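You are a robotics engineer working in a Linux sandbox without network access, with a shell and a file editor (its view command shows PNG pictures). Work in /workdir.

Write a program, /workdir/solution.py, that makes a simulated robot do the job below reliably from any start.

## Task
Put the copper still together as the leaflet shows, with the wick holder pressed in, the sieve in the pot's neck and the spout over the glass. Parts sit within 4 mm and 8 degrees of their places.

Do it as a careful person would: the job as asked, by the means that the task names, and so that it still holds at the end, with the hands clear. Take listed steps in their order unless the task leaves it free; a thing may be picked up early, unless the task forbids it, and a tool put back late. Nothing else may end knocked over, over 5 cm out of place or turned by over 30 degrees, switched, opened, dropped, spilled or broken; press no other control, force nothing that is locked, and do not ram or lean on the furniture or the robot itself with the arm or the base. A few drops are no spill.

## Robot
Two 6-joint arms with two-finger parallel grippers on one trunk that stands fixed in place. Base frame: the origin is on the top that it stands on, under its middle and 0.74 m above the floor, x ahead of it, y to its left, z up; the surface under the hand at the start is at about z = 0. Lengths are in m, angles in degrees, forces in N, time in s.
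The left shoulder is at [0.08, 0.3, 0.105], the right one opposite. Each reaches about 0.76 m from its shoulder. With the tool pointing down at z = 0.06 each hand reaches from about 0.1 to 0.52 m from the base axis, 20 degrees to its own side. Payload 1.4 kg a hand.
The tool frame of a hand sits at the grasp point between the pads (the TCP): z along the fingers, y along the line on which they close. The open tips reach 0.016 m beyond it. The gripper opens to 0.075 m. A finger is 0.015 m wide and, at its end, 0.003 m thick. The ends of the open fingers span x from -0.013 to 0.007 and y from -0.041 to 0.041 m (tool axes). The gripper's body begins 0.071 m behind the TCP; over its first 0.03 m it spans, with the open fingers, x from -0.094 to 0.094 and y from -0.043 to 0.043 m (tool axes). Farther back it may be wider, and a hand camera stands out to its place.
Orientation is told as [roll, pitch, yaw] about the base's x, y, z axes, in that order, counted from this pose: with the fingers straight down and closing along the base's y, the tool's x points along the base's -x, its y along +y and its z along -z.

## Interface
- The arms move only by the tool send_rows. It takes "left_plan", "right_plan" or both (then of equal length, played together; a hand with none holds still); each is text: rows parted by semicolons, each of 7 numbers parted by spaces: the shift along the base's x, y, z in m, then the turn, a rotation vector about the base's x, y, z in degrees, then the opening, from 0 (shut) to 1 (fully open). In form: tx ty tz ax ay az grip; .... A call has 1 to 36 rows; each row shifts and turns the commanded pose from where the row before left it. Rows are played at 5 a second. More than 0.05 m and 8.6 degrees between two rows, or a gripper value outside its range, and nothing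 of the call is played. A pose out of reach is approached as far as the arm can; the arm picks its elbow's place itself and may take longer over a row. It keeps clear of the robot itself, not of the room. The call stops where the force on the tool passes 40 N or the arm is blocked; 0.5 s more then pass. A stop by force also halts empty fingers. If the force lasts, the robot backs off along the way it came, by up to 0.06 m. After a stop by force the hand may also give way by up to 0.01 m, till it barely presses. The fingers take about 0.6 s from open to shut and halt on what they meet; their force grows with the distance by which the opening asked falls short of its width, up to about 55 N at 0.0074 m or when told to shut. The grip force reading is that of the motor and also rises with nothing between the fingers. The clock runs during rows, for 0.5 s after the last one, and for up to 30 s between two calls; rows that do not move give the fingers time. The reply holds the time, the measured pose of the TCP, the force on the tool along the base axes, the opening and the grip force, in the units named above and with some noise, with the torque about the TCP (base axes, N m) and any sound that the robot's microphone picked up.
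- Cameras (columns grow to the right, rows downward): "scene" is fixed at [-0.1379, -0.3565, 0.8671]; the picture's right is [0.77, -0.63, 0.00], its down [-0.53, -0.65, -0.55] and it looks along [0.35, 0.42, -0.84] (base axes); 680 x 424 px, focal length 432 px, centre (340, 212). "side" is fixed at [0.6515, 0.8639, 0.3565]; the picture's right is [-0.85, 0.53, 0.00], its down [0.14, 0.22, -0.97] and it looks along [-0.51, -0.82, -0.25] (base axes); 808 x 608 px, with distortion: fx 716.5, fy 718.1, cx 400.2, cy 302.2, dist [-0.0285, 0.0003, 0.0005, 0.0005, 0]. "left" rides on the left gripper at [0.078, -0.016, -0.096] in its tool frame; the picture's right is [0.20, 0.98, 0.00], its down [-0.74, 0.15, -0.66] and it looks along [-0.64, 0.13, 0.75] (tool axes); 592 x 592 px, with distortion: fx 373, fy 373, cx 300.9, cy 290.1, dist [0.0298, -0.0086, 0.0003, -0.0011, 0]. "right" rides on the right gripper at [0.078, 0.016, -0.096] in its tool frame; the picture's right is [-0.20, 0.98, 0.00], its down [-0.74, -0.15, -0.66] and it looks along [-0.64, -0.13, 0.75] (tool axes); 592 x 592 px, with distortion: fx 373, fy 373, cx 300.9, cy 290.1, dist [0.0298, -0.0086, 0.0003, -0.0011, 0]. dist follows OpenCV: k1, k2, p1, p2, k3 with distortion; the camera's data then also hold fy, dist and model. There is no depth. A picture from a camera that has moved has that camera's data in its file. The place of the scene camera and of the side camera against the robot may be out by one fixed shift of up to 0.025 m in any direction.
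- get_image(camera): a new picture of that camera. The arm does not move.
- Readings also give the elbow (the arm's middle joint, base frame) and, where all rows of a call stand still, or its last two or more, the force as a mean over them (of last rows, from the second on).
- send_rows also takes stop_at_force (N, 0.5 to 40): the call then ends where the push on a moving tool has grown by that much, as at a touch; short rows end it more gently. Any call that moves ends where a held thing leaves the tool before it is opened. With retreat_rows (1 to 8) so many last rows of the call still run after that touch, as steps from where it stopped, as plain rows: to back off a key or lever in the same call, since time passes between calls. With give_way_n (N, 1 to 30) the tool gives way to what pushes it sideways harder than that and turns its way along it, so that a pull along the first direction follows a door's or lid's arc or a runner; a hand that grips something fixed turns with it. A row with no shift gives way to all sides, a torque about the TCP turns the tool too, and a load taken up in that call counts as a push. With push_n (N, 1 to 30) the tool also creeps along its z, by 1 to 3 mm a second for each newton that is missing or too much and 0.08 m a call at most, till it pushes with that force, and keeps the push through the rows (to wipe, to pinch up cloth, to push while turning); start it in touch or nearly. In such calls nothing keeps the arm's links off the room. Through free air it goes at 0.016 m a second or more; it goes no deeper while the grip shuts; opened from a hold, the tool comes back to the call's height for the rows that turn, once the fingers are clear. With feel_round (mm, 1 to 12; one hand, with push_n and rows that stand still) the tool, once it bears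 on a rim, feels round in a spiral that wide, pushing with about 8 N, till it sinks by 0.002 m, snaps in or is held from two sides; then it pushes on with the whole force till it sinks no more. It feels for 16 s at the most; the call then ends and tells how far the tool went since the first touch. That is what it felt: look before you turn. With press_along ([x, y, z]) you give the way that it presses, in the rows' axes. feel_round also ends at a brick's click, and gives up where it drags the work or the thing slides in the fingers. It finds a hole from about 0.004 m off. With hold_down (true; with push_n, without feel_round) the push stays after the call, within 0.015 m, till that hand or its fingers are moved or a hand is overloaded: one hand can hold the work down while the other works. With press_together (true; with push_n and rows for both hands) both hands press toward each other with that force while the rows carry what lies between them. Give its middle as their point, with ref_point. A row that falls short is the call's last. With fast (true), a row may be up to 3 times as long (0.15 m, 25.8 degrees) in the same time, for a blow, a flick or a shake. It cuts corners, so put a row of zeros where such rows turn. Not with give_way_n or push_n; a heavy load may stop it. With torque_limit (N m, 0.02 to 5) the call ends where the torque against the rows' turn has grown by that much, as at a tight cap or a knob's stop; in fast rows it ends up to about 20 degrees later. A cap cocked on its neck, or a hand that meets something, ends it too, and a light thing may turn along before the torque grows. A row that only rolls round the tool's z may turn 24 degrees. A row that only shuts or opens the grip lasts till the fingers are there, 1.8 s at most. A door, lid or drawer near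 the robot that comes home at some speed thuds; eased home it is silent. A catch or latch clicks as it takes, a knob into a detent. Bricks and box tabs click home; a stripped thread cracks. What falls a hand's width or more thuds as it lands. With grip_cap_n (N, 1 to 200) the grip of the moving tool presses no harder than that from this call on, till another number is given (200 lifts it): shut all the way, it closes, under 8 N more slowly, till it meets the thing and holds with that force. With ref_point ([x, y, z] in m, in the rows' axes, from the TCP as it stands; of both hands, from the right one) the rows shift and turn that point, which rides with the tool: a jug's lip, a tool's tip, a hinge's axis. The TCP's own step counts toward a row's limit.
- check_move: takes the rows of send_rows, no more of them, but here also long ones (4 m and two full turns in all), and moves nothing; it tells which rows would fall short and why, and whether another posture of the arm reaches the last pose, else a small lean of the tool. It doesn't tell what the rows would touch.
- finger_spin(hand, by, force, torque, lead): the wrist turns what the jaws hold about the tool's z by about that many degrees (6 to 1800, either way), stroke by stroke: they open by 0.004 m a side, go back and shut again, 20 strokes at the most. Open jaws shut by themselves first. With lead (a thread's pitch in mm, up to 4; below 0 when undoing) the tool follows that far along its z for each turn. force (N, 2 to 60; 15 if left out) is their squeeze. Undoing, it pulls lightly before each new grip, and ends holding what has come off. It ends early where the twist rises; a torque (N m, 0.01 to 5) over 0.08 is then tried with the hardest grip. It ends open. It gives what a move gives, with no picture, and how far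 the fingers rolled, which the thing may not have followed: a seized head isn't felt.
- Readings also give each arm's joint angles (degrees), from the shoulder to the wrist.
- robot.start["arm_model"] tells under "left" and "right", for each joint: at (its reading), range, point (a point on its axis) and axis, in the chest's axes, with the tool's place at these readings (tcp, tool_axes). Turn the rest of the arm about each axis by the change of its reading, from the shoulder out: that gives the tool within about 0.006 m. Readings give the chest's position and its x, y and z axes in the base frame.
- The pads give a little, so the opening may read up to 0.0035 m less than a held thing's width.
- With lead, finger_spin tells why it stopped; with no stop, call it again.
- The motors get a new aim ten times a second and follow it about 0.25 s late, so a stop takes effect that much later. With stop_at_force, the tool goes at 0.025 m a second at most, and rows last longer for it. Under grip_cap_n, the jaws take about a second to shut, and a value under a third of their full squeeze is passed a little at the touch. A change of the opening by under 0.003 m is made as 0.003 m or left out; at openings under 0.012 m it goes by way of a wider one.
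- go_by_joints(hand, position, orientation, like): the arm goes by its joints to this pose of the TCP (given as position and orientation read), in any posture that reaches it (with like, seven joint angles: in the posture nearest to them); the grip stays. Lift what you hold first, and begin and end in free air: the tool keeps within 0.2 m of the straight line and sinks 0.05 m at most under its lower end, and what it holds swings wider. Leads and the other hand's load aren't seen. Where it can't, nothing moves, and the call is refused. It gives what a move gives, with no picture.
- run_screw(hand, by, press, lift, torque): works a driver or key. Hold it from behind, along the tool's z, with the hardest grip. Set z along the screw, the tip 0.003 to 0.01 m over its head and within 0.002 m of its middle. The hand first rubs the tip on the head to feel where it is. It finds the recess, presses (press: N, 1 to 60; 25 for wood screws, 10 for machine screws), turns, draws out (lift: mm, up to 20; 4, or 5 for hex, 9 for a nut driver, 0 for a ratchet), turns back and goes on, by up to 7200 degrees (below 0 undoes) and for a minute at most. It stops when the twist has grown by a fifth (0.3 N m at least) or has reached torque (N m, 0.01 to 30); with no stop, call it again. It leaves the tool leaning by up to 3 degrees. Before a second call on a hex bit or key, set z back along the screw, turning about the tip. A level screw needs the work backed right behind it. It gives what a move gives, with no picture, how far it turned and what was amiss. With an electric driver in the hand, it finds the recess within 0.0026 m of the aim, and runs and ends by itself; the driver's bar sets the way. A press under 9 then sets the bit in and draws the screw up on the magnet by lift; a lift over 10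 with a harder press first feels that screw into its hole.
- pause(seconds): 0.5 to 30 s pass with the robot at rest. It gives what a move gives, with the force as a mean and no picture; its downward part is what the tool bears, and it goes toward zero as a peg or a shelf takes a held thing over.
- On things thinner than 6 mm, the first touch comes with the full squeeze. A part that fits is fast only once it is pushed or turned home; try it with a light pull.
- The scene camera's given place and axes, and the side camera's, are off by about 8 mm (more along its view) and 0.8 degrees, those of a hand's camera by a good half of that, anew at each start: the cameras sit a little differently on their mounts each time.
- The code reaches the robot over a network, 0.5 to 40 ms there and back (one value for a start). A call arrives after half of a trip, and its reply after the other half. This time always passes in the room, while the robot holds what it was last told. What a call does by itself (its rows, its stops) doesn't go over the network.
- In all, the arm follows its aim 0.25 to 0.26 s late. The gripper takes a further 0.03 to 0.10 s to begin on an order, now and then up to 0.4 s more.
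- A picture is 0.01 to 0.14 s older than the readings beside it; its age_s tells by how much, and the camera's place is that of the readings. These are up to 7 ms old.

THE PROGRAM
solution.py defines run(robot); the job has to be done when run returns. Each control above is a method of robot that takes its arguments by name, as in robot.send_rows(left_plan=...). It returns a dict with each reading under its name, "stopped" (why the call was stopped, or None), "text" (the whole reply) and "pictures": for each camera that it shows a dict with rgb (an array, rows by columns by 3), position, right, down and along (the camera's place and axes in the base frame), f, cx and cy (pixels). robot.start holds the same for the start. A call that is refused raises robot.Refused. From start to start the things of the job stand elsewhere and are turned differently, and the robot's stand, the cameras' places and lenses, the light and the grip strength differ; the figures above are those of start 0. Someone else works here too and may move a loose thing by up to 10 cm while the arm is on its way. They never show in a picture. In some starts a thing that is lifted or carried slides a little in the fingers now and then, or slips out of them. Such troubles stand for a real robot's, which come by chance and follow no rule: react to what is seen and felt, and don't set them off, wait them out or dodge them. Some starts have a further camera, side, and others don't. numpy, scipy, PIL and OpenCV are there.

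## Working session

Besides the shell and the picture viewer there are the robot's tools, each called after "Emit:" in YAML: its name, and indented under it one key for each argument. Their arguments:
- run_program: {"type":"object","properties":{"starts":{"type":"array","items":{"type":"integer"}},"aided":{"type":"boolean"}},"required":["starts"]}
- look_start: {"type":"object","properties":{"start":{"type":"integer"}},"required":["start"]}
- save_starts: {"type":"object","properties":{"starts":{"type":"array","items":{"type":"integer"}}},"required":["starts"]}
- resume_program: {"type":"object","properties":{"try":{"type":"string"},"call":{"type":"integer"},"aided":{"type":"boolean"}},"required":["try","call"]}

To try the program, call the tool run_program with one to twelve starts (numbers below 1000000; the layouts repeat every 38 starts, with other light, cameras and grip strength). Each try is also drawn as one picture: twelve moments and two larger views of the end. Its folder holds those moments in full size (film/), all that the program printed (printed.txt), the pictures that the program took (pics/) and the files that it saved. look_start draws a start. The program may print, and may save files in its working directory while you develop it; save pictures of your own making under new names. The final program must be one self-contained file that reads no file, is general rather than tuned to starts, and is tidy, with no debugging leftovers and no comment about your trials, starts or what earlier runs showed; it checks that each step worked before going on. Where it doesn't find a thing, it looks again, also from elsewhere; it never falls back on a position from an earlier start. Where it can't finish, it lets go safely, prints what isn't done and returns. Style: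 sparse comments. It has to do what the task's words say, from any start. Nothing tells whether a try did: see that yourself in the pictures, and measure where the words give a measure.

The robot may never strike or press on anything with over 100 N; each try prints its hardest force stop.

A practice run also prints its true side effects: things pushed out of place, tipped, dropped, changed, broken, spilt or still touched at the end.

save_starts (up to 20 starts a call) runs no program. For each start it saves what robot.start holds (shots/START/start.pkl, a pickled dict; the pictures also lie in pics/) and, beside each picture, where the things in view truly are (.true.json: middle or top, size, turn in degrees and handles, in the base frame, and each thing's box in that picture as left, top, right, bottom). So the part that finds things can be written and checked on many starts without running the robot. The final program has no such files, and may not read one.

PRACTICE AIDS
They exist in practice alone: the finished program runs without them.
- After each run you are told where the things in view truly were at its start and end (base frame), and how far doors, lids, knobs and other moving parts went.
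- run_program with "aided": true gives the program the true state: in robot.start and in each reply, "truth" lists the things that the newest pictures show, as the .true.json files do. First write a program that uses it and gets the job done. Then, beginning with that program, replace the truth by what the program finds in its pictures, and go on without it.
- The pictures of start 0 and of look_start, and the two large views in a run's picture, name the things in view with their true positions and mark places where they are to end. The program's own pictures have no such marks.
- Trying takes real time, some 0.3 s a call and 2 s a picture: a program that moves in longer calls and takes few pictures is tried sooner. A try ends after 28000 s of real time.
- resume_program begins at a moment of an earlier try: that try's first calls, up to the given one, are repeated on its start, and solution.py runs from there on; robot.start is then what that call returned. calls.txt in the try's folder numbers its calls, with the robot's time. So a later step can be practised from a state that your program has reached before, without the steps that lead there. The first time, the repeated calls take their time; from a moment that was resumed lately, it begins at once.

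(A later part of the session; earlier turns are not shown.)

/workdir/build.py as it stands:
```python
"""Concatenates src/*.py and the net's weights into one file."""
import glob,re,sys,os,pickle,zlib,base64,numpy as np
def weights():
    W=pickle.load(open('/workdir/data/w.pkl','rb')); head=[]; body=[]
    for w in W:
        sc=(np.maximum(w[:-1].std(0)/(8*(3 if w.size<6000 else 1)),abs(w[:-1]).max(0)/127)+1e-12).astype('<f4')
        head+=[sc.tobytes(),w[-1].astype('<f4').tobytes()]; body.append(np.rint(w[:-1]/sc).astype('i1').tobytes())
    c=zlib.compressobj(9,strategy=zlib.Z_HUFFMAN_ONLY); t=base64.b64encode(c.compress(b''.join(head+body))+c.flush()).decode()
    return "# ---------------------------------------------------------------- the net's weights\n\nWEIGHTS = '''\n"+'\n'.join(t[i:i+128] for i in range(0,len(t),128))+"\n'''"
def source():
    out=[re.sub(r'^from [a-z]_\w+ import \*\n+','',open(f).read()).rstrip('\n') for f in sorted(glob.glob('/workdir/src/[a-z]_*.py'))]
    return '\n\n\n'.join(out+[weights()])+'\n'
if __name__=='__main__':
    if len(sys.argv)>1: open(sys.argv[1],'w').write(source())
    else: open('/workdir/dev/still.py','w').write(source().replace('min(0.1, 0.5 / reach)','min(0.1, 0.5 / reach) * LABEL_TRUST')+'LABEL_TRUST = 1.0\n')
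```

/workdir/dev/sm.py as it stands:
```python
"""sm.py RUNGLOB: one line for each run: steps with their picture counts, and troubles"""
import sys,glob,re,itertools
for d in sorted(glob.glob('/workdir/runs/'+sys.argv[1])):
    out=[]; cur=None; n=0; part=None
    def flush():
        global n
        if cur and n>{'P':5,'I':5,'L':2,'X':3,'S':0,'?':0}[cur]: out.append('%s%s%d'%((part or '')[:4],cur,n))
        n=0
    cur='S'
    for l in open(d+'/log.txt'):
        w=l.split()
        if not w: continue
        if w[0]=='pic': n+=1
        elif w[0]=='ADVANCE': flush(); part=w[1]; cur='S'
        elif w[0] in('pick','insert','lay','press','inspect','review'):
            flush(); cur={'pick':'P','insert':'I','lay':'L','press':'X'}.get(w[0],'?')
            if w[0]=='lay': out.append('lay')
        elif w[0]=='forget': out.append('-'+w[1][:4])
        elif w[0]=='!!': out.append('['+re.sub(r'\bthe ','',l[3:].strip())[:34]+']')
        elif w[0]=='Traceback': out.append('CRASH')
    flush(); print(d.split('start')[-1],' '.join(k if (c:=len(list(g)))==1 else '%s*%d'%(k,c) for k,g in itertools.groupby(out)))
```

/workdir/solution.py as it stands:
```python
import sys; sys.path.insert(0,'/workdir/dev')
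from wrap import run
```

Emit:
run_program:
  starts: [264,268,269,270,271,272,273,274,275,276,277,278]
  aided: true

```text
start 264: the program ran to its end; ended at 693 s after 449 calls; force stops 0; side effects: none; picture: runs/049_start264/film.png
truly, at the start (base frame, m): spirit burner middle [0.401, 0.105, 0.015], turned 5.0 degrees; iron trivet middle [0.194, 0.314, 0.034], turned -166.0 degrees; copper pot middle [0.405, 0.393, 0.045], turned -162.0 degrees; herb sieve middle [0.057, 0.149, 0.019], turned 177.0 degrees; copper column middle [0.399, -0.068, 0.029], turned 174.0 degrees; copper onion dome middle [0.143, 0.451, 0.037], turned -50.0 degrees; small glass middle [0.104, 0.018, 0.02], turned 121.0 degrees; copper cooling pail middle [0.151, -0.115, 0.045], turned -94.0 degrees; copper coil middle [0.315, -0.322, 0.024], turned 106.0 degrees; swan neck pipe middle [0.42, -0.285, 0.077], turned -90.0 degrees; round thermometer middle [0.27, -0.385, 0.016], turned 37.0 degrees; wick holder middle [0.516, -0.25, 0.011], turned -22.0 degrees; leaflet middle [0.565, 0.021, 0.133], turned -93.0 degrees
truly, at the end (base frame, m): spirit burner middle [0.279, 0.074, 0.035], turned 140.0 degrees; iron trivet middle [0.28, 0.074, 0.054], turned 30.0 degrees; copper pot middle [0.28, 0.075, 0.125], turned 134.0 degrees; herb sieve middle [0.28, 0.076, 0.169], turned -49.0 degrees; copper column middle [0.28, 0.075, 0.187], turned -86.0 degrees; copper onion dome middle [0.279, 0.075, 0.24], turned 161.0 degrees; small glass middle [0.279, -0.12, 0.04], turned 76.0 degrees; copper cooling pail middle [0.28, -0.069, 0.115], turned -90.0 degrees; copper coil middle [0.28, -0.056, 0.135], turned 118.0 degrees; swan neck pipe middle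 [0.279, 0.01, 0.251], turned -89.0 degrees; round thermometer middle [0.278, 0.076, 0.316], turned 46.0 degrees; wick holder middle [0.279, 0.074, 0.055], turned 42.0 degrees
t 693 calls 449 pics 126 cpu 89 MB 206 todo []

start 268: the program ran to its end; ended at 974 s after 601 calls; force stops 0; side effects: none; picture: runs/049_start268/film.png
truly, at the start (base frame, m): spirit burner middle [0.036, 0.163, 0.015], turned -22.0 degrees; iron trivet middle [0.2, 0.369, 0.034], turned 5.0 degrees; copper pot middle [-0.098, 0.369, 0.045], turned 45.0 degrees; herb sieve middle [0.309, 0.504, 0.019], turned 174.0 degrees; copper column middle [0.319, 0.308, 0.029], turned -75.0 degrees; copper onion dome middle [0.116, 0.647, 0.037], turned -81.0 degrees; small glass middle [0.302, 0.168, 0.02], turned -10.0 degrees; copper cooling pail middle [0.226, -0.218, 0.045], turned 82.0 degrees; copper coil middle [0.188, 0.018, 0.025], turned -97.0 degrees; swan neck pipe middle [0.32, -0.085, 0.077], turned -90.0 degrees; round thermometer middle [0.079, 0.061, 0.016], turned 120.0 degrees; wick holder middle [0.371, -0.077, 0.011], turned -53.0 degrees; leaflet middle [0.499, 0.2, 0.133], turned -90.0 degrees
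truly, at the end (base frame, m): spirit burner middle [0.18, 0.276, 0.035], turned 128.0 degrees; iron trivet middle [0.181, 0.275, 0.054], turned -90.0 degrees; copper pot middle [0.181, 0.275, 0.125], turned -153.0 degrees; herb sieve middle [0.181, 0.276, 0.169], turned 147.0 degrees; copper column middle [0.181, 0.275, 0.187], turned -118.0 degrees; copper onion dome middle [0.181, 0.275, 0.24], turned 118.0 degrees; small glass middle [0.18, 0.079, 0.04], turned -12.0 degrees; copper cooling pail middle [0.18, 0.131, 0.115], turned -91.0 degrees; copper coil middle [0.18, 0.145, 0.135], turned -111.0 degrees; swan neck pipe middle [0.18, 0.21, 0.251], turned -90.0 degrees; round thermometer middle [0.181, 0.276, 0.316], turned 63.0 degrees; wick holder middle [0.18, 0.276, 0.055], turned -131.0 degrees; leaflet middle [0.499, 0.2, 0.133], turned -90.0 degrees
t 974 calls 601 pics 177 cpu 122 MB 334 todo []

start 269: the program ran to its end; ended at 706 s after 481 calls; force stops 0; side effects: none; picture: runs/049_start269/film.png
truly, at the start (base frame, m): spirit burner middle [0.194, -0.119, 0.015], turned 178.0 degrees; iron trivet middle [0.165, 0.083, 0.034], turned -138.0 degrees; copper pot middle [0.349, 0.395, 0.045], turned -158.0 degrees; herb sieve middle [0.467, 0.107, 0.019], turned -21.0 degrees; copper column middle [0.434, 0.212, 0.029], turned 99.0 degrees; copper onion dome middle [0.316, 0.255, 0.037], turned -171.0 degrees; small glass middle [0.478, 0.004, 0.02], turned 172.0 degrees; copper cooling pail middle [0.375, -0.345, 0.045], turned -26.0 degrees; copper coil middle [0.279, -0.51, 0.024], turned 2.0 degrees; swan neck pipe middle [0.47, -0.335, 0.077], turned -90.0 degrees; round thermometer middle [0.589, -0.317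, 0.016], turned 22.0 degrees; wick holder middle [0.215, -0.252, 0.011], turned -2.0 degrees; leaflet middle [0.649, -0.05, 0.133], turned -90.0 degrees
truly, at the end (base frame, m): spirit burner middle [0.331, 0.025, 0.035], turned 179.0 degrees; iron trivet middle [0.33, 0.024, 0.054], turned 30.0 degrees; copper pot middle [0.33, 0.024, 0.125], turned 170.0 degrees; herb sieve middle [0.33, 0.023, 0.169], turned -18.0 degrees; copper column middle [0.33, 0.024, 0.187], turned 120.0 degrees; copper onion dome middle [0.33, 0.024, 0.24], turned -169.0 degrees; small glass middle [0.33, -0.17, 0.04], turned 164.0 degrees; copper cooling pail middle [0.331, -0.118, 0.115], turned -89.0 degrees; copper coil middle [0.331, -0.105, 0.135], turned 157.0 degrees; swan neck pipe middle [0.33, -0.041, 0.251], turned -90.0 degrees; round thermometer middle [0.33, 0.025, 0.316], turned 8.0 degrees; wick holder middle [0.331, 0.025, 0.055], turned -103.0 degrees
t 706 calls 481 pics 140 cpu 95 MB 270 todo []

start 270: the program ran to its end; ended at 613 s after 386 calls; force stops 0; side effects: none; picture: runs/049_start270/film.png
truly, at the start (base frame, m): spirit burner middle [0.387, 0.52, 0.015], turned -26.0 degrees; iron trivet middle [0.152, 0.153, 0.034], turned 119.0 degrees; copper pot middle [0.496, 0.36, 0.045], turned -85.0 degrees; herb sieve middle [0.378, -0.036, 0.019], turned -138.0 degrees; copper column middle [0.406, 0.129, 0.029], turned -151.0 degrees; copper onion dome middle [0.338, 0.281, 0.037], turned 167.0 degrees; small glass middle [0.422, -0.146, 0.02], turned 176.0 degrees; copper cooling pail middle [0.252, -0.458, 0.045], turned -87.0 degrees; copper coil middle [0.348, -0.251, 0.024], turned 138.0 degrees; swan neck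 pipe middle [0.42, -0.284, 0.077], turned -90.0 degrees; round thermometer middle [0.121, -0.115, 0.016], turned -96.0 degrees; wick holder middle [0.369, -0.158, 0.011], turned 119.0 degrees; leaflet middle [0.583, -0.009, 0.133], turned -93.0 degrees
truly, at the end (base frame, m): spirit burner middle [0.281, 0.075, 0.035], turned -104.0 degrees; iron trivet middle [0.28, 0.075, 0.054], turned 30.0 degrees; copper pot middle [0.279, 0.075, 0.125], turned -145.0 degrees; copper column middle [0.279, 0.075, 0.187], turned -94.0 degrees; copper onion dome middle [0.279, 0.075, 0.24], turned 170.0 degrees; small glass middle [0.28, -0.121, 0.04], turned -37.0 degrees; copper cooling pail middle [0.28, -0.068, 0.115], turned -90.0 degrees; copper coil middle [0.28, -0.055, 0.135], turned 171.0 degrees; swan neck pipe middle [0.279, 0.01, 0.251], turned -90.0 degrees; round thermometer middle [0.278, 0.076, 0.316], turned -40.0 degrees; wick holder middle [0.281, 0.075, 0.055], turned -133.0 degrees; leaflet middle [0.583, -0.009, 0.133], turned -93.0 degrees
t 613 calls 386 pics 122 cpu 84 MB 192 todo []

start 271: the program ran to its end; ended at 652 s after 430 calls; force stops 0; side effects: none; picture: runs/049_start271/film.png
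truly, at the start (base frame, m): spirit burner middle [0.425, 0.258, 0.015], turned -158.0 degrees; iron trivet middle [0.19, 0.322, 0.034], turned 109.0 degrees; copper pot middle [0.474, 0.095, 0.045], turned -10.0 degrees; herb sieve middle [0.438, -0.16, 0.019], turned 45.0 degrees; copper column middle [0.322, 0.158, 0.029], turned -168.0 degrees; copper onion dome middle [0.545, 0.284, 0.037], turned 8.0 degrees; small glass middle [0.204, -0.077, 0.02], turned -161.0 degrees; copper cooling pail middle [0.562, -0.397, 0.045], turned 28.0 degrees; copper coil middle [0.358, -0.288, 0.024], turned -56.0 degrees; swan neck pipe middle [0.47, -0.335, 0.077], turned -90.0 degrees; round thermometer middle [0.111, -0.106, 0.016], turned 24.0 degrees; wick holder middle [0.224, -0.409, 0.011], turned -152.0 degrees; leaflet middle [0.648, -0.055, 0.133], turned -89.0 degrees
truly, at the end (base frame, m): spirit burner middle [0.331, 0.025, 0.035], turned -163.0 degrees; iron trivet middle [0.33, 0.024, 0.054], turned 150.0 degrees; copper pot middle [0.33, 0.024, 0.125], turned -31.0 degrees; herb sieve middle [0.329, 0.024, 0.169], turned 75.0 degrees; copper column middle [0.33, 0.024, 0.187], turned -107.0 degrees; copper onion dome middle [0.33, 0.024, 0.24], turned -39.0 degrees; small glass middle [0.33, -0.171, 0.04], turned 5.0 degrees; copper cooling pail middle [0.33, -0.118, 0.115], turned -90.0 degrees; copper coil middle [0.33, -0.105, 0.135], turned 121.0 degrees; swan neck pipe middle [0.33, -0.04, 0.251], turned -90.0 degrees; round thermometer middle [0.33, 0.025, 0.316], turned 73.0 degrees; wick holder middle [0.331, 0.025, 0.055], turned -134.0 degrees
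t 652 calls 430 pics 128 cpu 86 MB 192 todo []

start 272: the program ran to its end; ended at 723 s after 489 calls; force stops 0; side effects: none; picture: runs/049_start272/film.png
truly, at the start (base frame, m): spirit burner middle [0.2, -0.125, 0.015], turned 23.0 degrees; iron trivet middle [0.307, 0.198, 0.034], turned -80.0 degrees; copper pot middle [0.317, 0.435, 0.045], turned -53.0 degrees; herb sieve middle [0.433, 0.295, 0.019], turned 155.0 degrees; copper column middle [0.213, 0.062, 0.029], turned 67.0 degrees; copper onion dome middle [0.453, 0.155, 0.037], turned -34.0 degrees; small glass middle [0.43, -0.167, 0.02], turned 50.0 degrees; copper cooling pail middle [0.22, -0.502, 0.045], turned -53.0 degrees; copper coil middle [0.536, -0.422, 0.024], turned 96.0 degrees; swan neck pipe middle [0.47, -0.335, 0.077], turned -90.0 degrees; round thermometer middle [0.15, -0.247, 0.016], turned -43.0 degrees; wick holder middle [0.356, -0.395, 0.011], turned -171.0 degrees; leaflet middle [0.642, -0.029, 0.133], turned -91.0 degrees
truly, at the end (base frame, m): spirit burner middle [0.331, 0.025, 0.035], turned 7.0 degrees; iron trivet middle [0.329, 0.025, 0.054], turned -90.0 degrees; copper pot middle [0.329, 0.024, 0.125], turned -127.0 degrees; herb sieve middle [0.329, 0.024, 0.169], turned 108.0 degrees; copper column middle [0.33, 0.024, 0.187], turned 50.0 degrees; copper onion dome middle [0.33, 0.025, 0.24], turned -47.0 degrees; small glass middle [0.33, -0.17, 0.04], turned 94.0 degrees; copper cooling pail middle [0.331, -0.118, 0.115], turned -87.0 degrees; copper coil middle [0.331, -0.105, 0.135], turned -142.0 degrees; swan neck pipe middle [0.33, -0.04, 0.251], turned -90.0 degrees; round thermometer middle [0.33, 0.025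, 0.316], turned 16.0 degrees; wick holder middle [0.331, 0.025, 0.055], turned -98.0 degrees
t 723 calls 489 pics 136 cpu 97 MB 193 todo []

start 273: the program ran to its end; ended at 982 s after 597 calls; force stops 0; side effects: none; picture: runs/049_start273/film.png
truly, at the start (base frame, m): spirit burner middle [0.226, 0.303, 0.015], turned 140.0 degrees; iron trivet middle [0.237, 0.425, 0.034], turned -79.0 degrees; copper pot middle [0.463, 0.538, 0.045], turned 65.0 degrees; herb sieve middle [0.477, 0.103, 0.019], turned -69.0 degrees; copper column middle [0.47, 0.34, 0.029], turned -12.0 degrees; copper onion dome middle [0.335, 0.567, 0.037], turned 91.0 degrees; small glass middle [0.317, -0.298, 0.02], turned -105.0 degrees; copper cooling pail middle [0.333, -0.089, 0.045], turned -98.0 degrees; copper coil middle [0.197, -0.142, 0.024], turned -123.0 degrees; swan neck pipe middle [0.47, -0.135, 0.077], turned -90.0 degrees; round thermometer middle [0.462, 0.004, 0.016], turned 81.0 degrees; leaflet middle [0.634, 0.179, 0.133], turned -87.0 degrees
truly, at the end (base frame, m): spirit burner middle [0.331, 0.225, 0.035], turned -159.0 degrees; iron trivet middle [0.33, 0.225, 0.054], turned -90.0 degrees; copper pot middle [0.331, 0.225, 0.125], turned 24.0 degrees; herb sieve middle [0.331, 0.226, 0.169], turned -11.0 degrees; copper column middle [0.331, 0.225, 0.187], turned 104.0 degrees; copper onion dome middle [0.331, 0.225, 0.24], turned 31.0 degrees; small glass middle [0.33, 0.03, 0.04], turned -15.0 degrees; copper cooling pail middle [0.331, 0.081, 0.115], turned -87.0 degrees; copper coil middle [0.331, 0.095, 0.135], turned 154.0 degrees; swan neck pipe middle [0.33, 0.16, 0.251], turned -90.0 degrees; round thermometer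 middle [0.331, 0.225, 0.316], turned -29.0 degrees; leaflet middle [0.634, 0.179, 0.133], turned -87.0 degrees
t 982 calls 597 pics 183 cpu 143 MB 277 todo []

start 274: the program ran to its end; ended at 586 s after 395 calls; force stops 0; side effects: none; picture: runs/049_start274/film.png
truly, at the start (base frame, m): spirit burner middle [0.155, -0.047, 0.015], turned 35.0 degrees; iron trivet middle [0.436, 0.194, 0.034], turned -104.0 degrees; copper pot middle [0.515, 0.334, 0.045], turned 156.0 degrees; herb sieve middle [0.314, 0.223, 0.019], turned 172.0 degrees; copper column middle [0.209, 0.072, 0.029], turned -38.0 degrees; copper onion dome middle [0.361, 0.464, 0.037], turned -161.0 degrees; small glass middle [0.11, -0.453, 0.02], turned 3.0 degrees; copper cooling pail middle [0.451, -0.041, 0.045], turned 140.0 degrees; copper coil middle [0.337, -0.261, 0.024], turned -139.0 degrees; swan neck pipe middle [0.47, -0.335, 0.077], turned -90.0 degrees; round thermometer middle [0.349, -0.556, 0.016], turned -171.0 degrees; wick holder middle [0.241, -0.089, 0.011], turned 27.0 degrees; leaflet middle [0.633, -0.025, 0.133], turned -88.0 degrees
truly, at the end (base frame, m): spirit burner middle [0.331, 0.025, 0.035], turned -115.0 degrees; iron trivet middle [0.33, 0.025, 0.054], turned -90.0 degrees; copper pot middle [0.329, 0.025, 0.125], turned 109.0 degrees; herb sieve middle [0.329, 0.024, 0.169], turned 142.0 degrees; copper column middle [0.329, 0.025, 0.187], turned 23.0 degrees; copper onion dome middle [0.329, 0.026, 0.24], turned 97.0 degrees; small glass middle [0.329, -0.171, 0.04], turned -103.0 degrees; copper cooling pail middle [0.331, -0.118, 0.115], turned -90.0 degrees; copper coil middle [0.331, -0.105, 0.135],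 turned 177.0 degrees; swan neck pipe middle [0.33, -0.039, 0.251], turned -89.0 degrees; round thermometer middle [0.328, 0.026, 0.316], turned -111.0 degrees; wick holder middle [0.331, 0.025, 0.055], turned 114.0 degrees
t 586 calls 395 pics 120 cpu 72 MB 191 todo []

start 275: the program ran to its end; ended at 655 s after 422 calls; force stops 0; side effects: none; picture: runs/049_start275/film.png
truly, at the start (base frame, m): spirit burner middle [0.169, 0.081, 0.015], turned -36.0 degrees; iron trivet middle [0.171, 0.202, 0.034], turned -78.0 degrees; copper pot middle [0.536, 0.271, 0.045], turned -162.0 degrees; herb sieve middle [0.317, 0.139, 0.019], turned -146.0 degrees; copper column middle [0.446, 0.026, 0.029], turned 170.0 degrees; copper onion dome middle [0.376, 0.364, 0.037], turned 91.0 degrees; small glass middle [0.376, -0.511, 0.02], turned 65.0 degrees; copper cooling pail middle [0.372, -0.383, 0.045], turned 27.0 degrees; copper coil middle [0.212, -0.091, 0.024], turned -12.0 degrees; swan neck pipe middle [0.47, -0.385, 0.077], turned -90.0 degrees; round thermometer middle [0.055, -0.506, 0.016], turned -100.0 degrees; wick holder middle [0.194, -0.206, 0.011], turned -167.0 degrees; leaflet middle [0.624, -0.192, 0.133], turned -84.0 degrees
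truly, at the end (base frame, m): spirit burner middle [0.33, -0.025, 0.035], turned 65.0 degrees; iron trivet middle [0.33, -0.025, 0.054], turned 150.0 degrees; copper pot middle [0.329, -0.025, 0.125], turned 153.0 degrees; herb sieve middle [0.329, -0.026, 0.169], turned -161.0 degrees; copper column middle [0.329, -0.025, 0.187], turned -171.0 degrees; copper onion dome middle [0.329, -0.025, 0.24], turned -1.0 degrees; small glass middle [0.33, -0.221, 0.04], turned 94.0 degrees; copper cooling pail middle [0.331, -0.168, 0.115], turned -87.0 degrees; copper coil middle [0.33, -0.155, 0.135], turned 153.0 degrees; swan neck pipe middle [0.33, -0.09, 0.251], turned -90.0 degrees; round thermometer middle [0.329, -0.024, 0.316], turned 95.0 degrees; wick holder middle [0.33, -0.025, 0.055], turned 58.0 degrees; leaflet middle [0.624, -0.192, 0.133], turned -84.0 degrees
t 655 calls 422 pics 130 cpu 85 MB 190 todo []

start 276: the program ran to its end; ended at 644 s after 413 calls; force stops 0; side effects: none; picture: runs/049_start276/film.png
truly, at the start (base frame, m): spirit burner middle [0.203, 0.22, 0.015], turned 8.0 degrees; iron trivet middle [0.117, 0.438, 0.034], turned -135.0 degrees; copper pot middle [0.462, 0.258, 0.045], turned 1.0 degrees; herb sieve middle [0.442, 0.475, 0.019], turned 33.0 degrees; copper column middle [0.427, 0.557, 0.029], turned 83.0 degrees; copper onion dome middle [0.35, 0.643, 0.037], turned 72.0 degrees; small glass middle [0.185, 0.02, 0.02], turned 101.0 degrees; copper cooling pail middle [0.451, 0.082, 0.045], turned 5.0 degrees; copper coil middle [0.326, -0.205, 0.025], turned 126.0 degrees; swan neck pipe middle [0.47, -0.135, 0.077], turned -90.0 degrees; round thermometer middle [0.596, -0.105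, 0.016], turned -174.0 degrees; wick holder middle [0.412, 0.005, 0.011], turned 152.0 degrees; leaflet middle [0.634, 0.147, 0.133], turned -91.0 degrees
truly, at the end (base frame, m): spirit burner middle [0.331, 0.225, 0.035], turned -143.0 degrees; iron trivet middle [0.33, 0.225, 0.054], turned 30.0 degrees; copper pot middle [0.33, 0.224, 0.125], turned -17.0 degrees; herb sieve middle [0.33, 0.223, 0.169], turned 4.0 degrees; copper column middle [0.33, 0.225, 0.187], turned 69.0 degrees; copper onion dome middle [0.33, 0.224, 0.24], turned -15.0 degrees; small glass middle [0.331, 0.029, 0.04], turned 25.0 degrees; copper cooling pail middle [0.33, 0.081, 0.115], turned -88.0 degrees; copper coil middle [0.33, 0.094, 0.135], turned 176.0 degrees; swan neck pipe middle [0.33, 0.16, 0.251], turned -90.0 degrees; round thermometer middle [0.33, 0.225, 0.316], turned 109.0 degrees; wick holder middle [0.331, 0.225, 0.055], turned 124.0 degrees
t 644 calls 413 pics 126 cpu 84 MB 207 todo []

start 277: the program ran to its end; ended at 716 s after 455 calls; force stops 0; side effects: none; picture: runs/049_start277/film.png
truly, at the start (base frame, m): spirit burner middle [0.455, -0.206, 0.015], turned 30.0 degrees; iron trivet middle [0.126, -0.097, 0.034], turned 109.0 degrees; copper pot middle [0.501, 0.18, 0.045], turned 38.0 degrees; herb sieve middle [0.14, 0.223, 0.019], turned -72.0 degrees; copper column middle [0.428, -0.104, 0.029], turned 77.0 degrees; copper onion dome middle [0.376, 0.294, 0.037], turned 95.0 degrees; small glass middle [0.475, 0.028, 0.02], turned 90.0 degrees; copper cooling pail middle [0.345, -0.575, 0.045], turned -116.0 degrees; copper coil middle [0.354, -0.498, 0.024], turned -56.0 degrees; swan neck pipe middle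 [0.47, -0.435, 0.077], turned -90.0 degrees; round thermometer middle [0.154, -0.195, 0.016], turned -104.0 degrees; wick holder middle [0.229, -0.301, 0.011], turned -54.0 degrees; leaflet middle [0.641, -0.178, 0.133], turned -89.0 degrees
truly, at the end (base frame, m): spirit burner middle [0.331, -0.076, 0.035], turned -122.0 degrees; iron trivet middle [0.33, -0.075, 0.054], turned 30.0 degrees; copper pot middle [0.331, -0.076, 0.125], turned 1.0 degrees; herb sieve middle [0.33, -0.076, 0.169], turned -162.0 degrees; copper column middle [0.33, -0.075, 0.187], turned -31.0 degrees; copper onion dome middle [0.33, -0.075, 0.24], turned 21.0 degrees; small glass middle [0.33, -0.272, 0.04], turned -164.0 degrees; copper cooling pail middle [0.33, -0.218, 0.115], turned -87.0 degrees; copper coil middle [0.33, -0.205, 0.135], turned 67.0 degrees; swan neck pipe middle [0.33, -0.14, 0.251], turned -90.0 degrees; round thermometer middle [0.33, -0.074, 0.316], turned -108.0 degrees; wick holder middle [0.331, -0.076, 0.055], turned 150.0 degrees
t 716 calls 455 pics 130 cpu 84 MB 226 todo []

start 278: the program ran to its end; ended at 673 s after 424 calls; force stops 0; side effects: none; picture: runs/049_start278/film.png
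truly, at the start (base frame, m): spirit burner middle [0.197, -0.01, 0.015], turned -177.0 degrees; iron trivet middle [0.467, 0.034, 0.034], turned 169.0 degrees; copper pot middle [0.5, 0.312, 0.045], turned 146.0 degrees; herb sieve middle [0.225, 0.22, 0.019], turned 134.0 degrees; copper column middle [0.348, 0.31, 0.029], turned 78.0 degrees; copper onion dome middle [0.477, 0.162, 0.037], turned -30.0 degrees; small glass middle [0.148, -0.24, 0.02], turned -111.0 degrees; copper cooling pail middle [0.377, -0.443, 0.045], turned 74.0 degrees; copper coil middle [0.211, -0.467, 0.024], turned -95.0 degrees; swan neck pipe middle [0.47, -0.335, 0.077], turned -90.0 degrees; round thermometer middle [0.332, -0.222, 0.015], turned 88.0 degrees; wick holder middle [0.179, -0.307, 0.011], turned 140.0 degrees; leaflet middle [0.649, -0.05, 0.133], turned -90.0 degrees
truly, at the end (base frame, m): spirit burner middle [0.329, 0.025, 0.035], turned 169.0 degrees; iron trivet middle [0.33, 0.025, 0.054], turned 150.0 degrees; copper pot middle [0.33, 0.025, 0.125], turned 88.0 degrees; herb sieve middle [0.329, 0.025, 0.169], turned 59.0 degrees; copper column middle [0.329, 0.025, 0.187], turned 95.0 degrees; copper onion dome middle [0.329, 0.025, 0.24], turned -60.0 degrees; small glass middle [0.33, -0.171, 0.04], turned 144.0 degrees; copper cooling pail middle [0.33, -0.119, 0.115], turned -92.0 degrees; copper coil middle [0.331, -0.105, 0.135], turned 106.0 degrees; swan neck pipe middle [0.33, -0.04, 0.251], turned -89.0 degrees; round thermometer middle [0.33, 0.026, 0.316], turned -15.0 degrees; wick holder middle [0.329, 0.025, 0.055], turned -151.0 degrees
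t 673 calls 424 pics 128 cpu 93 MB 268 todo []
```

```bash
cd /workdir; python3 build.py solution.py; ls -la solution.py; cd dev; python3 sm.py '049_*' | cut -c1-260; python3 kicks.py '049_*' 12 | cut -c1-220
```

```text
-rw-r--r-- 1 agent agent 401650 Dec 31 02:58 solution.py
264 S9 lay [column lies elsewhere]*2 lay pipe?3 ther?1*3 [still is put together] ther?1
268 S20 [left arm was stopped: out of reach] lay [wick has slipped out of hand] wick?2 triv?3 lay*2 [left arm was stopped: stopped in r] lay*3 [cannot tell how coil lies in hand] lay pipe?2 lay therI6 ther?1*3 [still is put together] ther?1
269 S10 lay [trivet has slipped out of hand] triv?3 trivP6 [pot lies elsewhere]*2 domeS1 pailS2 pipe?3 ther?1*3 [still is put together] ther?1
270 S9 lay pailS2 pipe?3 ther?1*3 [still is put together] ther?1
271 S9 lay pailS2 lay pipe?3 ther?1*3 [still is put together] ther?1
272 S9 lay glas?3 pailS3 lay*2 pipe?3 ther?1*3 [still is put together] ther?1
273 S10 lay [no way to bring pot to its place] potS1 [column has slipped out of hand] colu?3 [cannot tell how column lies in han] lay [left arm was stopped: out of reach] [cannot tell how column lies in han] lay coluL3 [cannot tell how column lies in han] lay 
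274 S10 lay pipe?3 ther?1*3 [still is put together] ther?1
275 S14 [burner lies elsewhere]*2 lay dome?3 pipe?3 ther?1*3 [still is put together] ther?1
276 S11 lay pipe?2 lay ther?1*3 [still is put together] ther?1
277 S13 pailS2 lay pipe?3 lay ther?1*3 [still is put together] ther?1
278 S10 [burner lies elsewhere] triv?3 [no way to bring glass to its place] glasS1 pipe?3 lay [right arm was stopped: out of reac] ther?1*3 [still is put together] ther?1
049_start268 77 lay sieve ['pot 3mm 2(1)']
12 {'insert burner': 12, 'insert wick': 12, 'insert trivet': 13, 'insert pot': 12, 'insert sieve': 12, 'insert column': 18, 'insert dome': 12, 'insert glass': 12, 'insert pail': 12, 'insert coil': 13, 'insert pipe': 12, 
```

```bash
cd /workdir; grep -n '!!\|STOP\|REACH\|SOUND\|FORGET\|KNOCKED' runs/049_*/log.txt | grep -v "put together" | cut -c6-260
```

```text
049_start264/log.txt:56:   SOUND ['heard: snap']
049_start264/log.txt:111:!! the column lies elsewhere
049_start264/log.txt:116:!! the column lies elsewhere
049_start268/log.txt:26:   REACH left hand out of reach, approached as far as the arm can: row 5 (row 5: the arm would meet the robot's body; short by 0.006 m and 0.0 degrees) [[80.0, 4.0, 0.0, 129.0, 68.0, 82.0, 27.0], [35.0, -19.0, 0.0, 75.0, 65.0, 90.0
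049_start268/log.txt:27:!! the left arm was stopped: out of reach
049_start268/log.txt:54:   STOP stopped in row 7 (right hand): the held thing left the tool; the commanded pose is now the measured one
049_start268/log.txt:56:  FORGET wick
049_start268/log.txt:57:!! the wick has slipped out of the hand
049_start268/log.txt:62:  FORGET wick
049_start268/log.txt:75:  FORGET trivet
049_start268/log.txt:83:   SOUND ['heard: snap']
049_start268/log.txt:145:   STOP stopped in row 9 (left hand): the arm was blocked (upper arm on something outside); the commanded pose is now the measured one
049_start268/log.txt:146:!! the left arm was stopped: stopped in row 9 (left hand): the arm was blocked (upper arm on something outside); the commanded pose is now the measured one
049_start268/log.txt:273:!! cannot tell how the coil lies in the hand
049_start269/log.txt:59:   SOUND ['heard: snap']
049_start269/log.txt:72:   STOP stopped in row 17 (left hand): the held thing left the tool; the commanded pose is now the measured one
049_start269/log.txt:74:  FORGET trivet
049_start269/log.txt:75:!! the trivet has slipped out of the hand
049_start269/log.txt:80:  FORGET trivet
049_start269/log.txt:112:!! the pot lies elsewhere
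049_start269/log.txt:117:!! the pot lies elsewhere
049_start270/log.txt:58:   SOUND ['heard: snap']
049_start271/log.txt:58:   SOUND ['heard: snap']
049_start272/log.txt:58:   SOUND ['heard: snap']
049_start273/log.txt:58:   SOUND ['heard: snap']
049_start273/log.txt:78:!! no way to bring the pot to its place
049_start273/log.txt:122:   STOP stopped in row 6 (left hand): the held thing left the tool; the commanded pose is now the measured one
049_start273/log.txt:124:  FORGET column
049_start273/log.txt:125:!! the column has slipped out of the hand
049_start273/log.txt:130:  FORGET column
049_start273/log.txt:144:!! cannot tell how the column lies in the hand
049_start273/log.txt:156:   REACH left hand out of reach, approached as far as the arm can: row 3 (row 3: the arm would meet the robot's body; short by 0.007 m and 0.0 degrees) [[106.0, -18.0, 0.0, 146.0, 60.0, 120.0, -91.0], [-0.0, -19.0, 0.0, 75.0, 65.0
049_start273/log.txt:157:!! the left arm was stopped: out of reach
049_start273/log.txt:172:!! cannot tell how the column lies in the hand
049_start273/log.txt:192:!! cannot tell how the column lies in the hand
049_start273/log.txt:214:!! cannot tell how the column lies in the hand
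049_start273/log.txt:234:!! cannot tell how the column lies in the hand
049_start274/log.txt:45:   SOUND ['heard: snap']
049_start275/log.txt:20:!! the burner lies elsewhere
049_start275/log.txt:25:!! the burner lies elsewhere
049_start275/log.txt:74:   SOUND ['heard: snap']
049_start276/log.txt:59:   SOUND ['heard: snap']
049_start277/log.txt:48:   SOUND ['heard: snap']
049_start277/log.txt:168:  KNOCKED coil 0.55 -> 0.80 [-6.4 13.   0.1]
049_start278/log.txt:16:!! the burner lies elsewhere
049_start278/log.txt:52:   SOUND ['heard: snap']
049_start278/log.txt:140:!! no way to bring the glass to its place
049_start278/log.txt:226:   REACH right hand out of reach, approached as far as the arm can: row 4 (row 4: the arm would meet the robot's body; short by 0.004 m and 0.0 degrees) [[35.0, -21.0, 0.0, 76.0, 65.0, 90.0, 0.0], [93.0, -23.0, 0.0, 147.0, 56.0, 1
049_start278/log.txt:227:!! the right arm was stopped: out of reach
```

```bash
cd /workdir; sed -n 74,86p runs/049_start273/log.txt | cut -c1-230; echo; sed -n 120,256p runs/049_start273/log.txt | cut -c1-200
```

```text
  release left  
  pic 42 c135 l 0.6s boar:0.94/70210 triv:0.92/17473 | triv[-2.6 -0.6 -0.2]/0.2(0.0)
ADVANCE trivet call 135 t 232 cpu 34
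ADVANCE pot call 135 t 232 cpu 34
!! no way to bring the pot to its place
ADVANCE pot call 135 t 232 cpu 34
  pic 43 c137 l 0.4s pot:0.91/23751 triv:0.00/0 | triv[-2.7 -0.3 -0.1]/0.0(0.0) pot[-2.2  1.1 -0. ]/0.0(0.0)
  plan pot left w 48 gap 62 d 6 seat lean 30 30 0.1s
  pick pot 
  pic 44 c139 l 0.3s pot:0.94/22749 | triv[-2.7 -0.3 -0.1]/0.0(0.0) pot[-1.9  0.8 -0. ]/0.0(0.0)
  pic 45 c141 l 0.2s pot:0.97/38951 | triv[-2.7 -0.3 -0.1]/0.0(0.0) pot[-1.8  0.5 -0. ]/0.0(0.0)
  pic 46 c144 l 0.2s pot:0.95/58090 | triv[-2.7 -0.3 -0.1]/0.0(0.0) pot[-1.9  0.6 -0. ]/0.1(0.0)
  pic 47 c149 l 0.2s pot:0.95/63637 | triv[-2.7 -0.3 -0.1]/0.0(0.0) pot[-1.   0.5  0.8]/1.0(1.0)

  plan column left w 48 gap 62 d 0 seat lean None 30 0.1s
  insert column 
   STOP stopped in row 6 (left hand): the held thing left the tool; the commanded pose is now the measured one
  drop left
  FORGET column
!! the column has slipped out of the hand
ADVANCE column call 202 t 322 cpu 44
  try_seat column
  inspect column
  pic 64 c204 l 0.5s pot:0.66/11178 colu:0.00/19134 | pot[-3.1  0.1  0.2]/0.1(0.0) colu[ -52.1 -109.8  162.9]/0.0(90.0)
  FORGET column
  pic 65 c206 l 0.4s pot:0.00/0 | pot[-3.1  0.1  0.2]/0.1(0.0)
  pic 66 c208 l 0.5s pot:0.00/0 triv:0.00/417 colu:0.88/11241 | pot[-3.1  0.1  0.2]/0.1(0.0) colu[-2.3  0.2 -0.6]/90.0(90.0)
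  plan column left w 48 gap 62 d 7 seat lean 33 60 0.1s
  pick column 
  pic 67 c210 l 0.5s pot:0.96/25797 colu:0.86/8157 | pot[-3.1  0.1  0.2]/0.1(0.0) colu[-2.4  0.2 -0.4]/89.9(90.0)
  pic 68 c212 l 0.7s pot:0.91/5147 colu:0.82/13012 | pot[-3.1  0.2  0.3]/0.1(0.0) colu[-2.4  0.  -0.2]/89.9(90.0)
  pic 69 c215 l 0.7s burn:0.04/173 pot:0.00/0 colu:0.69/16875 | pot[-3.1  0.2  0.3]/0.1(0.0) colu[-2.5 -0.  -0.1]/89.9(90.0)
  pic 70 c219 l 0.4s burn:0.04/112 pot:0.59/880 triv:0.43/7233 colu:0.64/17712 | pot[-3.1  0.2  0.3]/0.1(0.0) colu[-2.2 -0.4 -0.2]/88.8(89.0)
ADVANCE column call 219 t 343 cpu 48
  plan column left w 48 gap 62 d 0 seat lean None 60 0.1s
  insert column 
  pic 71 c222 l 0.9s pot:0.36/9574 siev:0.20/1140 colu:0.37/16952 | pot[-3.1  0.2  0.3]/0.1(0.0) colu[-3.2  0.1  0.4]/1.3(2.0)
  pic 72 c223 l 0.8s pot:0.32/10780 siev:0.19/1163 colu:0.35/17744 | pot[-3.1  0.2  0.3]/0.1(0.0) colu[-3.2  0.1  0.4]/1.3(2.0)
!! cannot tell how the column lies in the hand
ADVANCE column call 223 t 353 cpu 50
  plan column left w 48 gap 62 d 0 lay lean None 30 0.4s
  lay column 
  pic 73 c226 l 0.6s pot:0.40/219 ther:0.28/279 colu:0.61/17094 | pot[-3.1  0.2  0.3]/0.1(0.0) colu[-2.9 -0.3 -0.4]/88.9(89.0)
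  release left 
  pic 74 c231 l 1.0s pot:0.00/0 ther:0.25/253 colu:0.80/13109 | pot[-3.1  0.3  0.3]/0.1(0.0) colu[-2.5 -0.  -0.5]/89.8(90.0)
ADVANCE column call 231 t 371 cpu 52
  plan column left w 48 gap 62 d 7 seat lean 31 60 0.1s
  pick column 
  pic 75 c234 l 0.5s colu:0.85/9839 | pot[-3.1  0.3  0.3]/0.1(0.0) colu[-2.2 -0.  -0.6]/89.9(90.0)
  pic 76 c236 l 0.2s colu:0.92/16046 | pot[-3.1  0.3  0.3]/0.1(0.0) colu[-2.3 -0.1 -0.6]/90.0(90.0)
   REACH left hand out of reach, approached as far as the arm can: row 3 (row 3: the arm would meet the robot's body; short by 0.007 m and 0.0 degrees) [[106.0, -18.0, 0.0, 146.0, 60.0, 120.0, -91.0],
!! the left arm was stopped: out of reach
ADVANCE column call 240 t 388 cpu 53
  plan column left w 48 gap 62 d 7 seat lean 30 60 0.1s
  pick column 
  pic 77 c243 l 0.9s pot:0.57/598 ther:0.48/269 triv:0.50/933 colu:0.89/8183 | pot[-3.1  0.2  0.3]/0.1(0.0) colu[-2.6 -0.3 -0.5]/89.9(90.0)
  pic 78 c245 l 1.0s pot:0.00/0 ther:0.26/248 colu:0.84/12770 | pot[-3.1  0.3  0.3]/0.1(0.0) colu[-2.7 -0.4 -0.4]/89.9(90.0)
  pic 79 c249 l 0.8s pot:0.00/0 pail:0.49/282 ther:0.06/119 colu:0.73/15874 | pot[-3.1  0.2  0.3]/0.1(0.0) colu[-2.8 -0.4 -0.4]/89.8(90.0)
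  pic 80 c253 l 0.5s pot:0.50/392 ther:0.17/258 colu:0.64/17217 | pot[-3.1  0.3  0.3]/0.1(0.0) colu[-3.6 -0.3 -0.2]/89.2(90.0)
ADVANCE column call 253 t 408 cpu 57
  plan column left w 48 gap 62 d 0 seat lean None 60 0.1s
  insert column 
  pic 81 c256 l 1.0s pot:0.46/10921 siev:0.16/1136 colu:0.49/14045 | pot[-3.1  0.3  0.3]/0.1(0.0) colu[-1.2 -4.5  1.6]/16.6(2.0)
  pic 82 c257 l 0.9s pot:0.49/11465 siev:0.21/2886 colu:0.55/13222 | pot[-3.1  0.4  0.3]/0.1(0.0) colu[-1.4 -3.6  1.2]/13.4(2.0)
  pic 83 c259 l 0.6s pot:0.25/6276 siev:0.19/3578 colu:0.38/13896 | pot[-3.1  0.4  0.3]/0.1(0.0) colu[-1.2 -4.5  0.6]/0.7(15.0)
  pic 84 c260 l 0.6s pot:0.26/5963 siev:0.21/2960 colu:0.39/15030 | pot[-3.1  0.4  0.3]/0.1(0.0) colu[-1.1 -4.4 -0.4]/0.7(15.0)
!! cannot tell how the column lies in the hand
ADVANCE column call 262 t 428 cpu 60
  plan column left w 48 gap 62 d 0 lay lean None 44 0.5s
  lay column 
  pic 85 c265 l 0.5s pot:0.86/4673 colu:0.54/13984 | pot[-3.1  0.4  0.3]/0.1(0.0) colu[-4.6  0.3 -3.4]/88.6(100.0)
  pic 86 c266 l 0.5s pot:0.90/5018 colu:0.53/13157 | pot[-3.1  0.4  0.3]/0.1(0.0) colu[-4.3  0.2 -3.5]/90.2(100.0)
  release left 
  pic 87 c271 l 0.8s pot:0.88/2381 ther:0.05/106 pipe:0.37/356 colu:0.57/11406 | pot[-3.1  0.4  0.3]/0.1(0.0) colu[-1.4  1.9 -0.7]/92.0(90.0)
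ADVANCE column call 271 t 445 cpu 63
  plan column left w 48 gap 62 d 0 seat lean 40 52 0.1s
  pick column 
  pic 88 c273 l 0.7s pot:0.70/1156 ther:0.36/249 pipe:0.34/338 colu:0.77/9498 | pot[-3.1  0.4  0.3]/0.1(0.0) colu[-1.8  1.8 -0.7]/91.8(90.0)
  pic 89 c275 l 0.7s pot:0.00/0 ther:0.06/132 colu:0.69/14481 | pot[-3.   0.4  0.3]/0.1(0.0) colu[-1.9  1.6 -0.7]/91.6(90.0)
  pic 90 c281 l 0.7s pot:0.00/0 colu:0.60/19993 | pot[-3.   0.4  0.3]/0.1(0.0) colu[-2.   1.6 -0.6]/91.6(90.0)
  pic 91 c285 l 0.8s pot:0.70/1142 colu:0.59/22390 | pot[-3.1  0.5  0.3]/0.1(0.0) colu[-2.3 -0.2 -0.1]/89.3(89.0)
ADVANCE column call 285 t 462 cpu 66
  plan column left w 48 gap 62 d 0 seat lean None 51 0.1s
  insert column 
  pic 92 c288 l 0.6s pot:0.29/7638 siev:0.46/3030 colu:0.38/19588 | pot[-3.1  0.5  0.3]/0.1(0.0) colu[-2.3 -0.7 -0.7]/0.7(1.0)
  pic 93 c289 l 0.6s pot:0.29/7183 colu:0.34/21884 | pot[-3.1  0.5  0.3]/0.1(0.0) colu[-2.4 -0.6 -0.8]/0.7(1.0)
!! cannot tell how the column lies in the hand
ADVANCE column call 289 t 473 cpu 67
  plan column left w 48 gap 62 d 0 lay lean None 40 0.6s
  lay column 
  pic 94 c292 l 0.3s coil:0.22/462 glas:0.01/301 colu:0.55/19158 | pot[-3.1  0.5  0.3]/0.1(0.0) colu[-2.3 -0.1  0.1]/92.8(93.0)
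  pic 95 c293 l 0.4s coil:0.24/574 glas:0.00/252 colu:0.53/20248 | pot[-3.1  0.5  0.3]/0.1(0.0) colu[-2.4 -0.  -0. ]/92.8(93.0)
  release left 
  pic 96 c298 l 1.0s pipe:0.30/257 colu:0.63/15265 | pot[-3.   0.5  0.3]/0.1(0.0) colu[-2.4 -0.4  0.5]/90.4(90.0)
ADVANCE column call 298 t 491 cpu 70
  plan column left w 48 gap 62 d 7 seat lean 30 60 0.1s
  pick column 
  pic 97 c300 l 0.7s pot:0.00/0 colu:0.83/8476 | pot[-3.   0.5  0.3]/0.1(0.0) colu[-2.6 -0.4  0.4]/90.3(90.0)
  pic 98 c302 l 0.9s colu:0.68/13121 | pot[-3.   0.5  0.3]/0.1(0.0) colu[-2.7 -0.4  0.4]/90.2(90.0)
  pic 99 c305 l 1.1s pipe:0.39/298 colu:0.64/16206 | pot[-3.   0.5  0.3]/0.1(0.0) colu[-2.7 -0.6  0.2]/90.1(90.0)
  pic 100 c309 l 0.5s pipe:0.28/267 colu:0.57/16828 | pot[-3.   0.5  0.3]/0.1(0.0) colu[-1.9  0.   0.2]/89.4(89.0)
ADVANCE column call 309 t 505 cpu 73
  plan column left w 48 gap 62 d 0 seat lean None 60 0.1s
  insert column 
  pic 101 c311 l 0.6s pot:0.44/10426 siev:0.20/1084 dome:0.39/288 colu:0.45/18172 | pot[-3.   0.5  0.3]/0.1(0.0) colu[-3.1 -1.6  1.2]/1.5(2.0)
  pic 102 c312 l 0.7s pot:0.47/10559 siev:0.20/1202 dome:0.41/278 colu:0.46/18064 | pot[-3.1  0.4  0.3]/0.1(0.0) colu[-3.2 -1.   1.3]/1.6(2.0)
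  pic 103 c314 l 0.7s pot:0.42/10345 siev:0.20/1376 dome:0.32/266 colu:0.44/16902 | pot[-3.   0.4  0.3]/0.1(0.0) colu[-3.3 -1.4  1. ]/0.3(1.0)
  pic 104 c315 l 0.8s pot:0.43/10261 siev:0.18/1516 dome:0.38/267 colu:0.42/17572 | pot[-3.   0.4  0.3]/0.1(0.0) colu[-3.2 -1.3  1. ]/0.4(1.0)
!! cannot tell how the column lies in the hand
ADVANCE column call 317 t 520 cpu 76
  plan column left w 48 gap 62 d 0 lay lean None 30 0.6s
  lay column 
  pic 105 c320 l 0.8s colu:0.61/17635 | pot[-3.   0.4  0.3]/0.1(0.0) colu[-2.3  0.4 -0.1]/92.1(92.0)
  release left 
  pic 106 c325 l 1.2s pot:0.00/0 colu:0.65/12670 | pot[-3.   0.4  0.3]/0.1(0.0) colu[-2.1 -0.2  0.6]/90.4(90.0)
ADVANCE column call 325 t 536 cpu 79
  plan column left w 48 gap 62 d 0 seat lean 38 52 0.1s
  pick column 
  pic 107 c327 l 1.1s pot:0.00/0 colu:0.74/9726 | pot[-3.   0.4  0.3]/0.1(0.0) colu[-2.2 -0.2  0.5]/90.3(90.0)
  pic 108 c329 l 1.1s colu:0.61/15059 | pot[-3.   0.4  0.3]/0.1(0.0) colu[-2.2 -0.2  0.4]/90.2(90.0)
  pic 109 c332 l 1.0s coil:0.50/2240 pipe:0.09/173 colu:0.50/20592 | pot[-3.   0.4  0.3]/0.1(0.0) colu[-2.2 -0.4  0.3]/90.1(90.0)
  pic 110 c338 l 0.6s coil:0.22/546 pipe:0.09/112 colu:0.55/19526 | pot[-3.   0.4  0.3]/0.1(0.0) colu[-2.1 -0.   0.2]/89.4(90.0)
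  pic 111 c339 l 0.6s coil:0.23/609 colu:0.53/20532 | pot[-3.   0.4  0.3]/0.1(0.0) colu[-2.   0.   0.4]/89.6(90.0)
ADVANCE column call 339 t 555 cpu 84
  plan column left w 48 gap 62 d 0 seat lean None 52 0.1s
  insert column 
  pic 112 c342 l 0.7s pot:0.29/7356 siev:0.47/3339 glas:0.38/480 colu:0.27/22382 | pot[-3.   0.4  0.3]/0.1(0.0) colu[-2.8 -1.   0.8]/0.3(0.0)
  pic 113 c343 l 0.6s pot:0.34/8211 siev:0.44/3887 glas:0.35/471 colu:0.30/21664 | pot[-3.   0.4  0.3]/0.1(0.0) colu[-2.8 -1.   0.8]/0.3(0.0)
!! cannot tell how the column lies in the hand
ADVANCE column call 343 t 569 cpu 85
  plan column left w 48 gap 62 d 0 lay lean None 38 0.6s
  lay column 
  pic 114 c346 l 0.7s coil:0.17/461 glas:0.00/164 colu:0.50/19917 | pot[-3.   0.4  0.3]/0.1(0.0) colu[-2.3 -1.5  0. ]/89.5(90.0)
  pic 115 c347 l 0.7s coil:0.19/536 colu:0.53/20829 | pot[-3.   0.4  0.3]/0.1(0.0) colu[-2.3 -0.9  0.2]/89.7(90.0)
  release left 
  pic 116 c352 l 1.1s colu:0.55/16201 | pot[-3.1  0.4  0.3]/0.1(0.0) colu[-7.1 -0.1 -0.2]/90.0(90.0)
ADVANCE column call 352 t 592 cpu 89
  plan column left w 48 gap 62 d 7 seat lean 24 68 0.1s
  pick column 
  pic 117 c354 l 0.7s pot:0.89/3561 colu:0.84/9328 | pot[-3.1  0.3  0.3]/0.1(0.0) colu[-3.5 -0.4 -0.4]/89.9(90.0)
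  pic 118 c356 l 0.4s pot:0.00/0 colu:0.87/16935 | pot[-3.1  0.3  0.3]/0.1(0.0) colu[-3.5 -0.5 -0.4]/90.2(90.0)
  pic 119 c359 l 0.6s pot:0.00/0 colu:0.82/26286 | pot[-3.1  0.3  0.3]/0.1(0.0) colu[-3.6 -0.5 -0.4]/90.2(90.0)
  pic 120 c363 l 0.3s pot:0.00/0 triv:0.42/272 colu:0.79/28296 | pot[-3.1  0.3  0.3]/0.1(0.0) colu[-3.5  0.4  0.6]/89.8(90.0)
ADVANCE column call 363 t 612 cpu 91
  plan column left w 48 gap 62 d 0 seat lean None 68 0.1s
  insert column 
  pic 121 c366 l 0.4s pot:0.61/17388 siev:0.09/1444 colu:0.76/28229 | pot[-3.   0.4  0.3]/0.1(0.0) colu[-1.6 -0.6  0.3]/2.4(2.0)
  pic 122 c368 l 0.4s pot:0.63/19488 siev:0.04/391 colu:0.72/27762 | pot[-3.   0.4  0.3]/0.1(0.0) colu[-1.7  0.1  0.4]/0.3(0.0)
  pic 123 c373 l 0.4s pot:0.77/29162 colu:0.65/23301 | pot[-3.   0.4  0.3]/0.1(0.0) colu[-1.9 -0.7  0.2]/0.6(1.0)
  release left  
  pic 124 c377 l 0.5s pot:0.89/19432 colu:0.82/14509 | pot[-3.   0.5  0.3]/0.1(0.0) colu[-1.8 -0.7 -0.1]/0.2(0.0)
```

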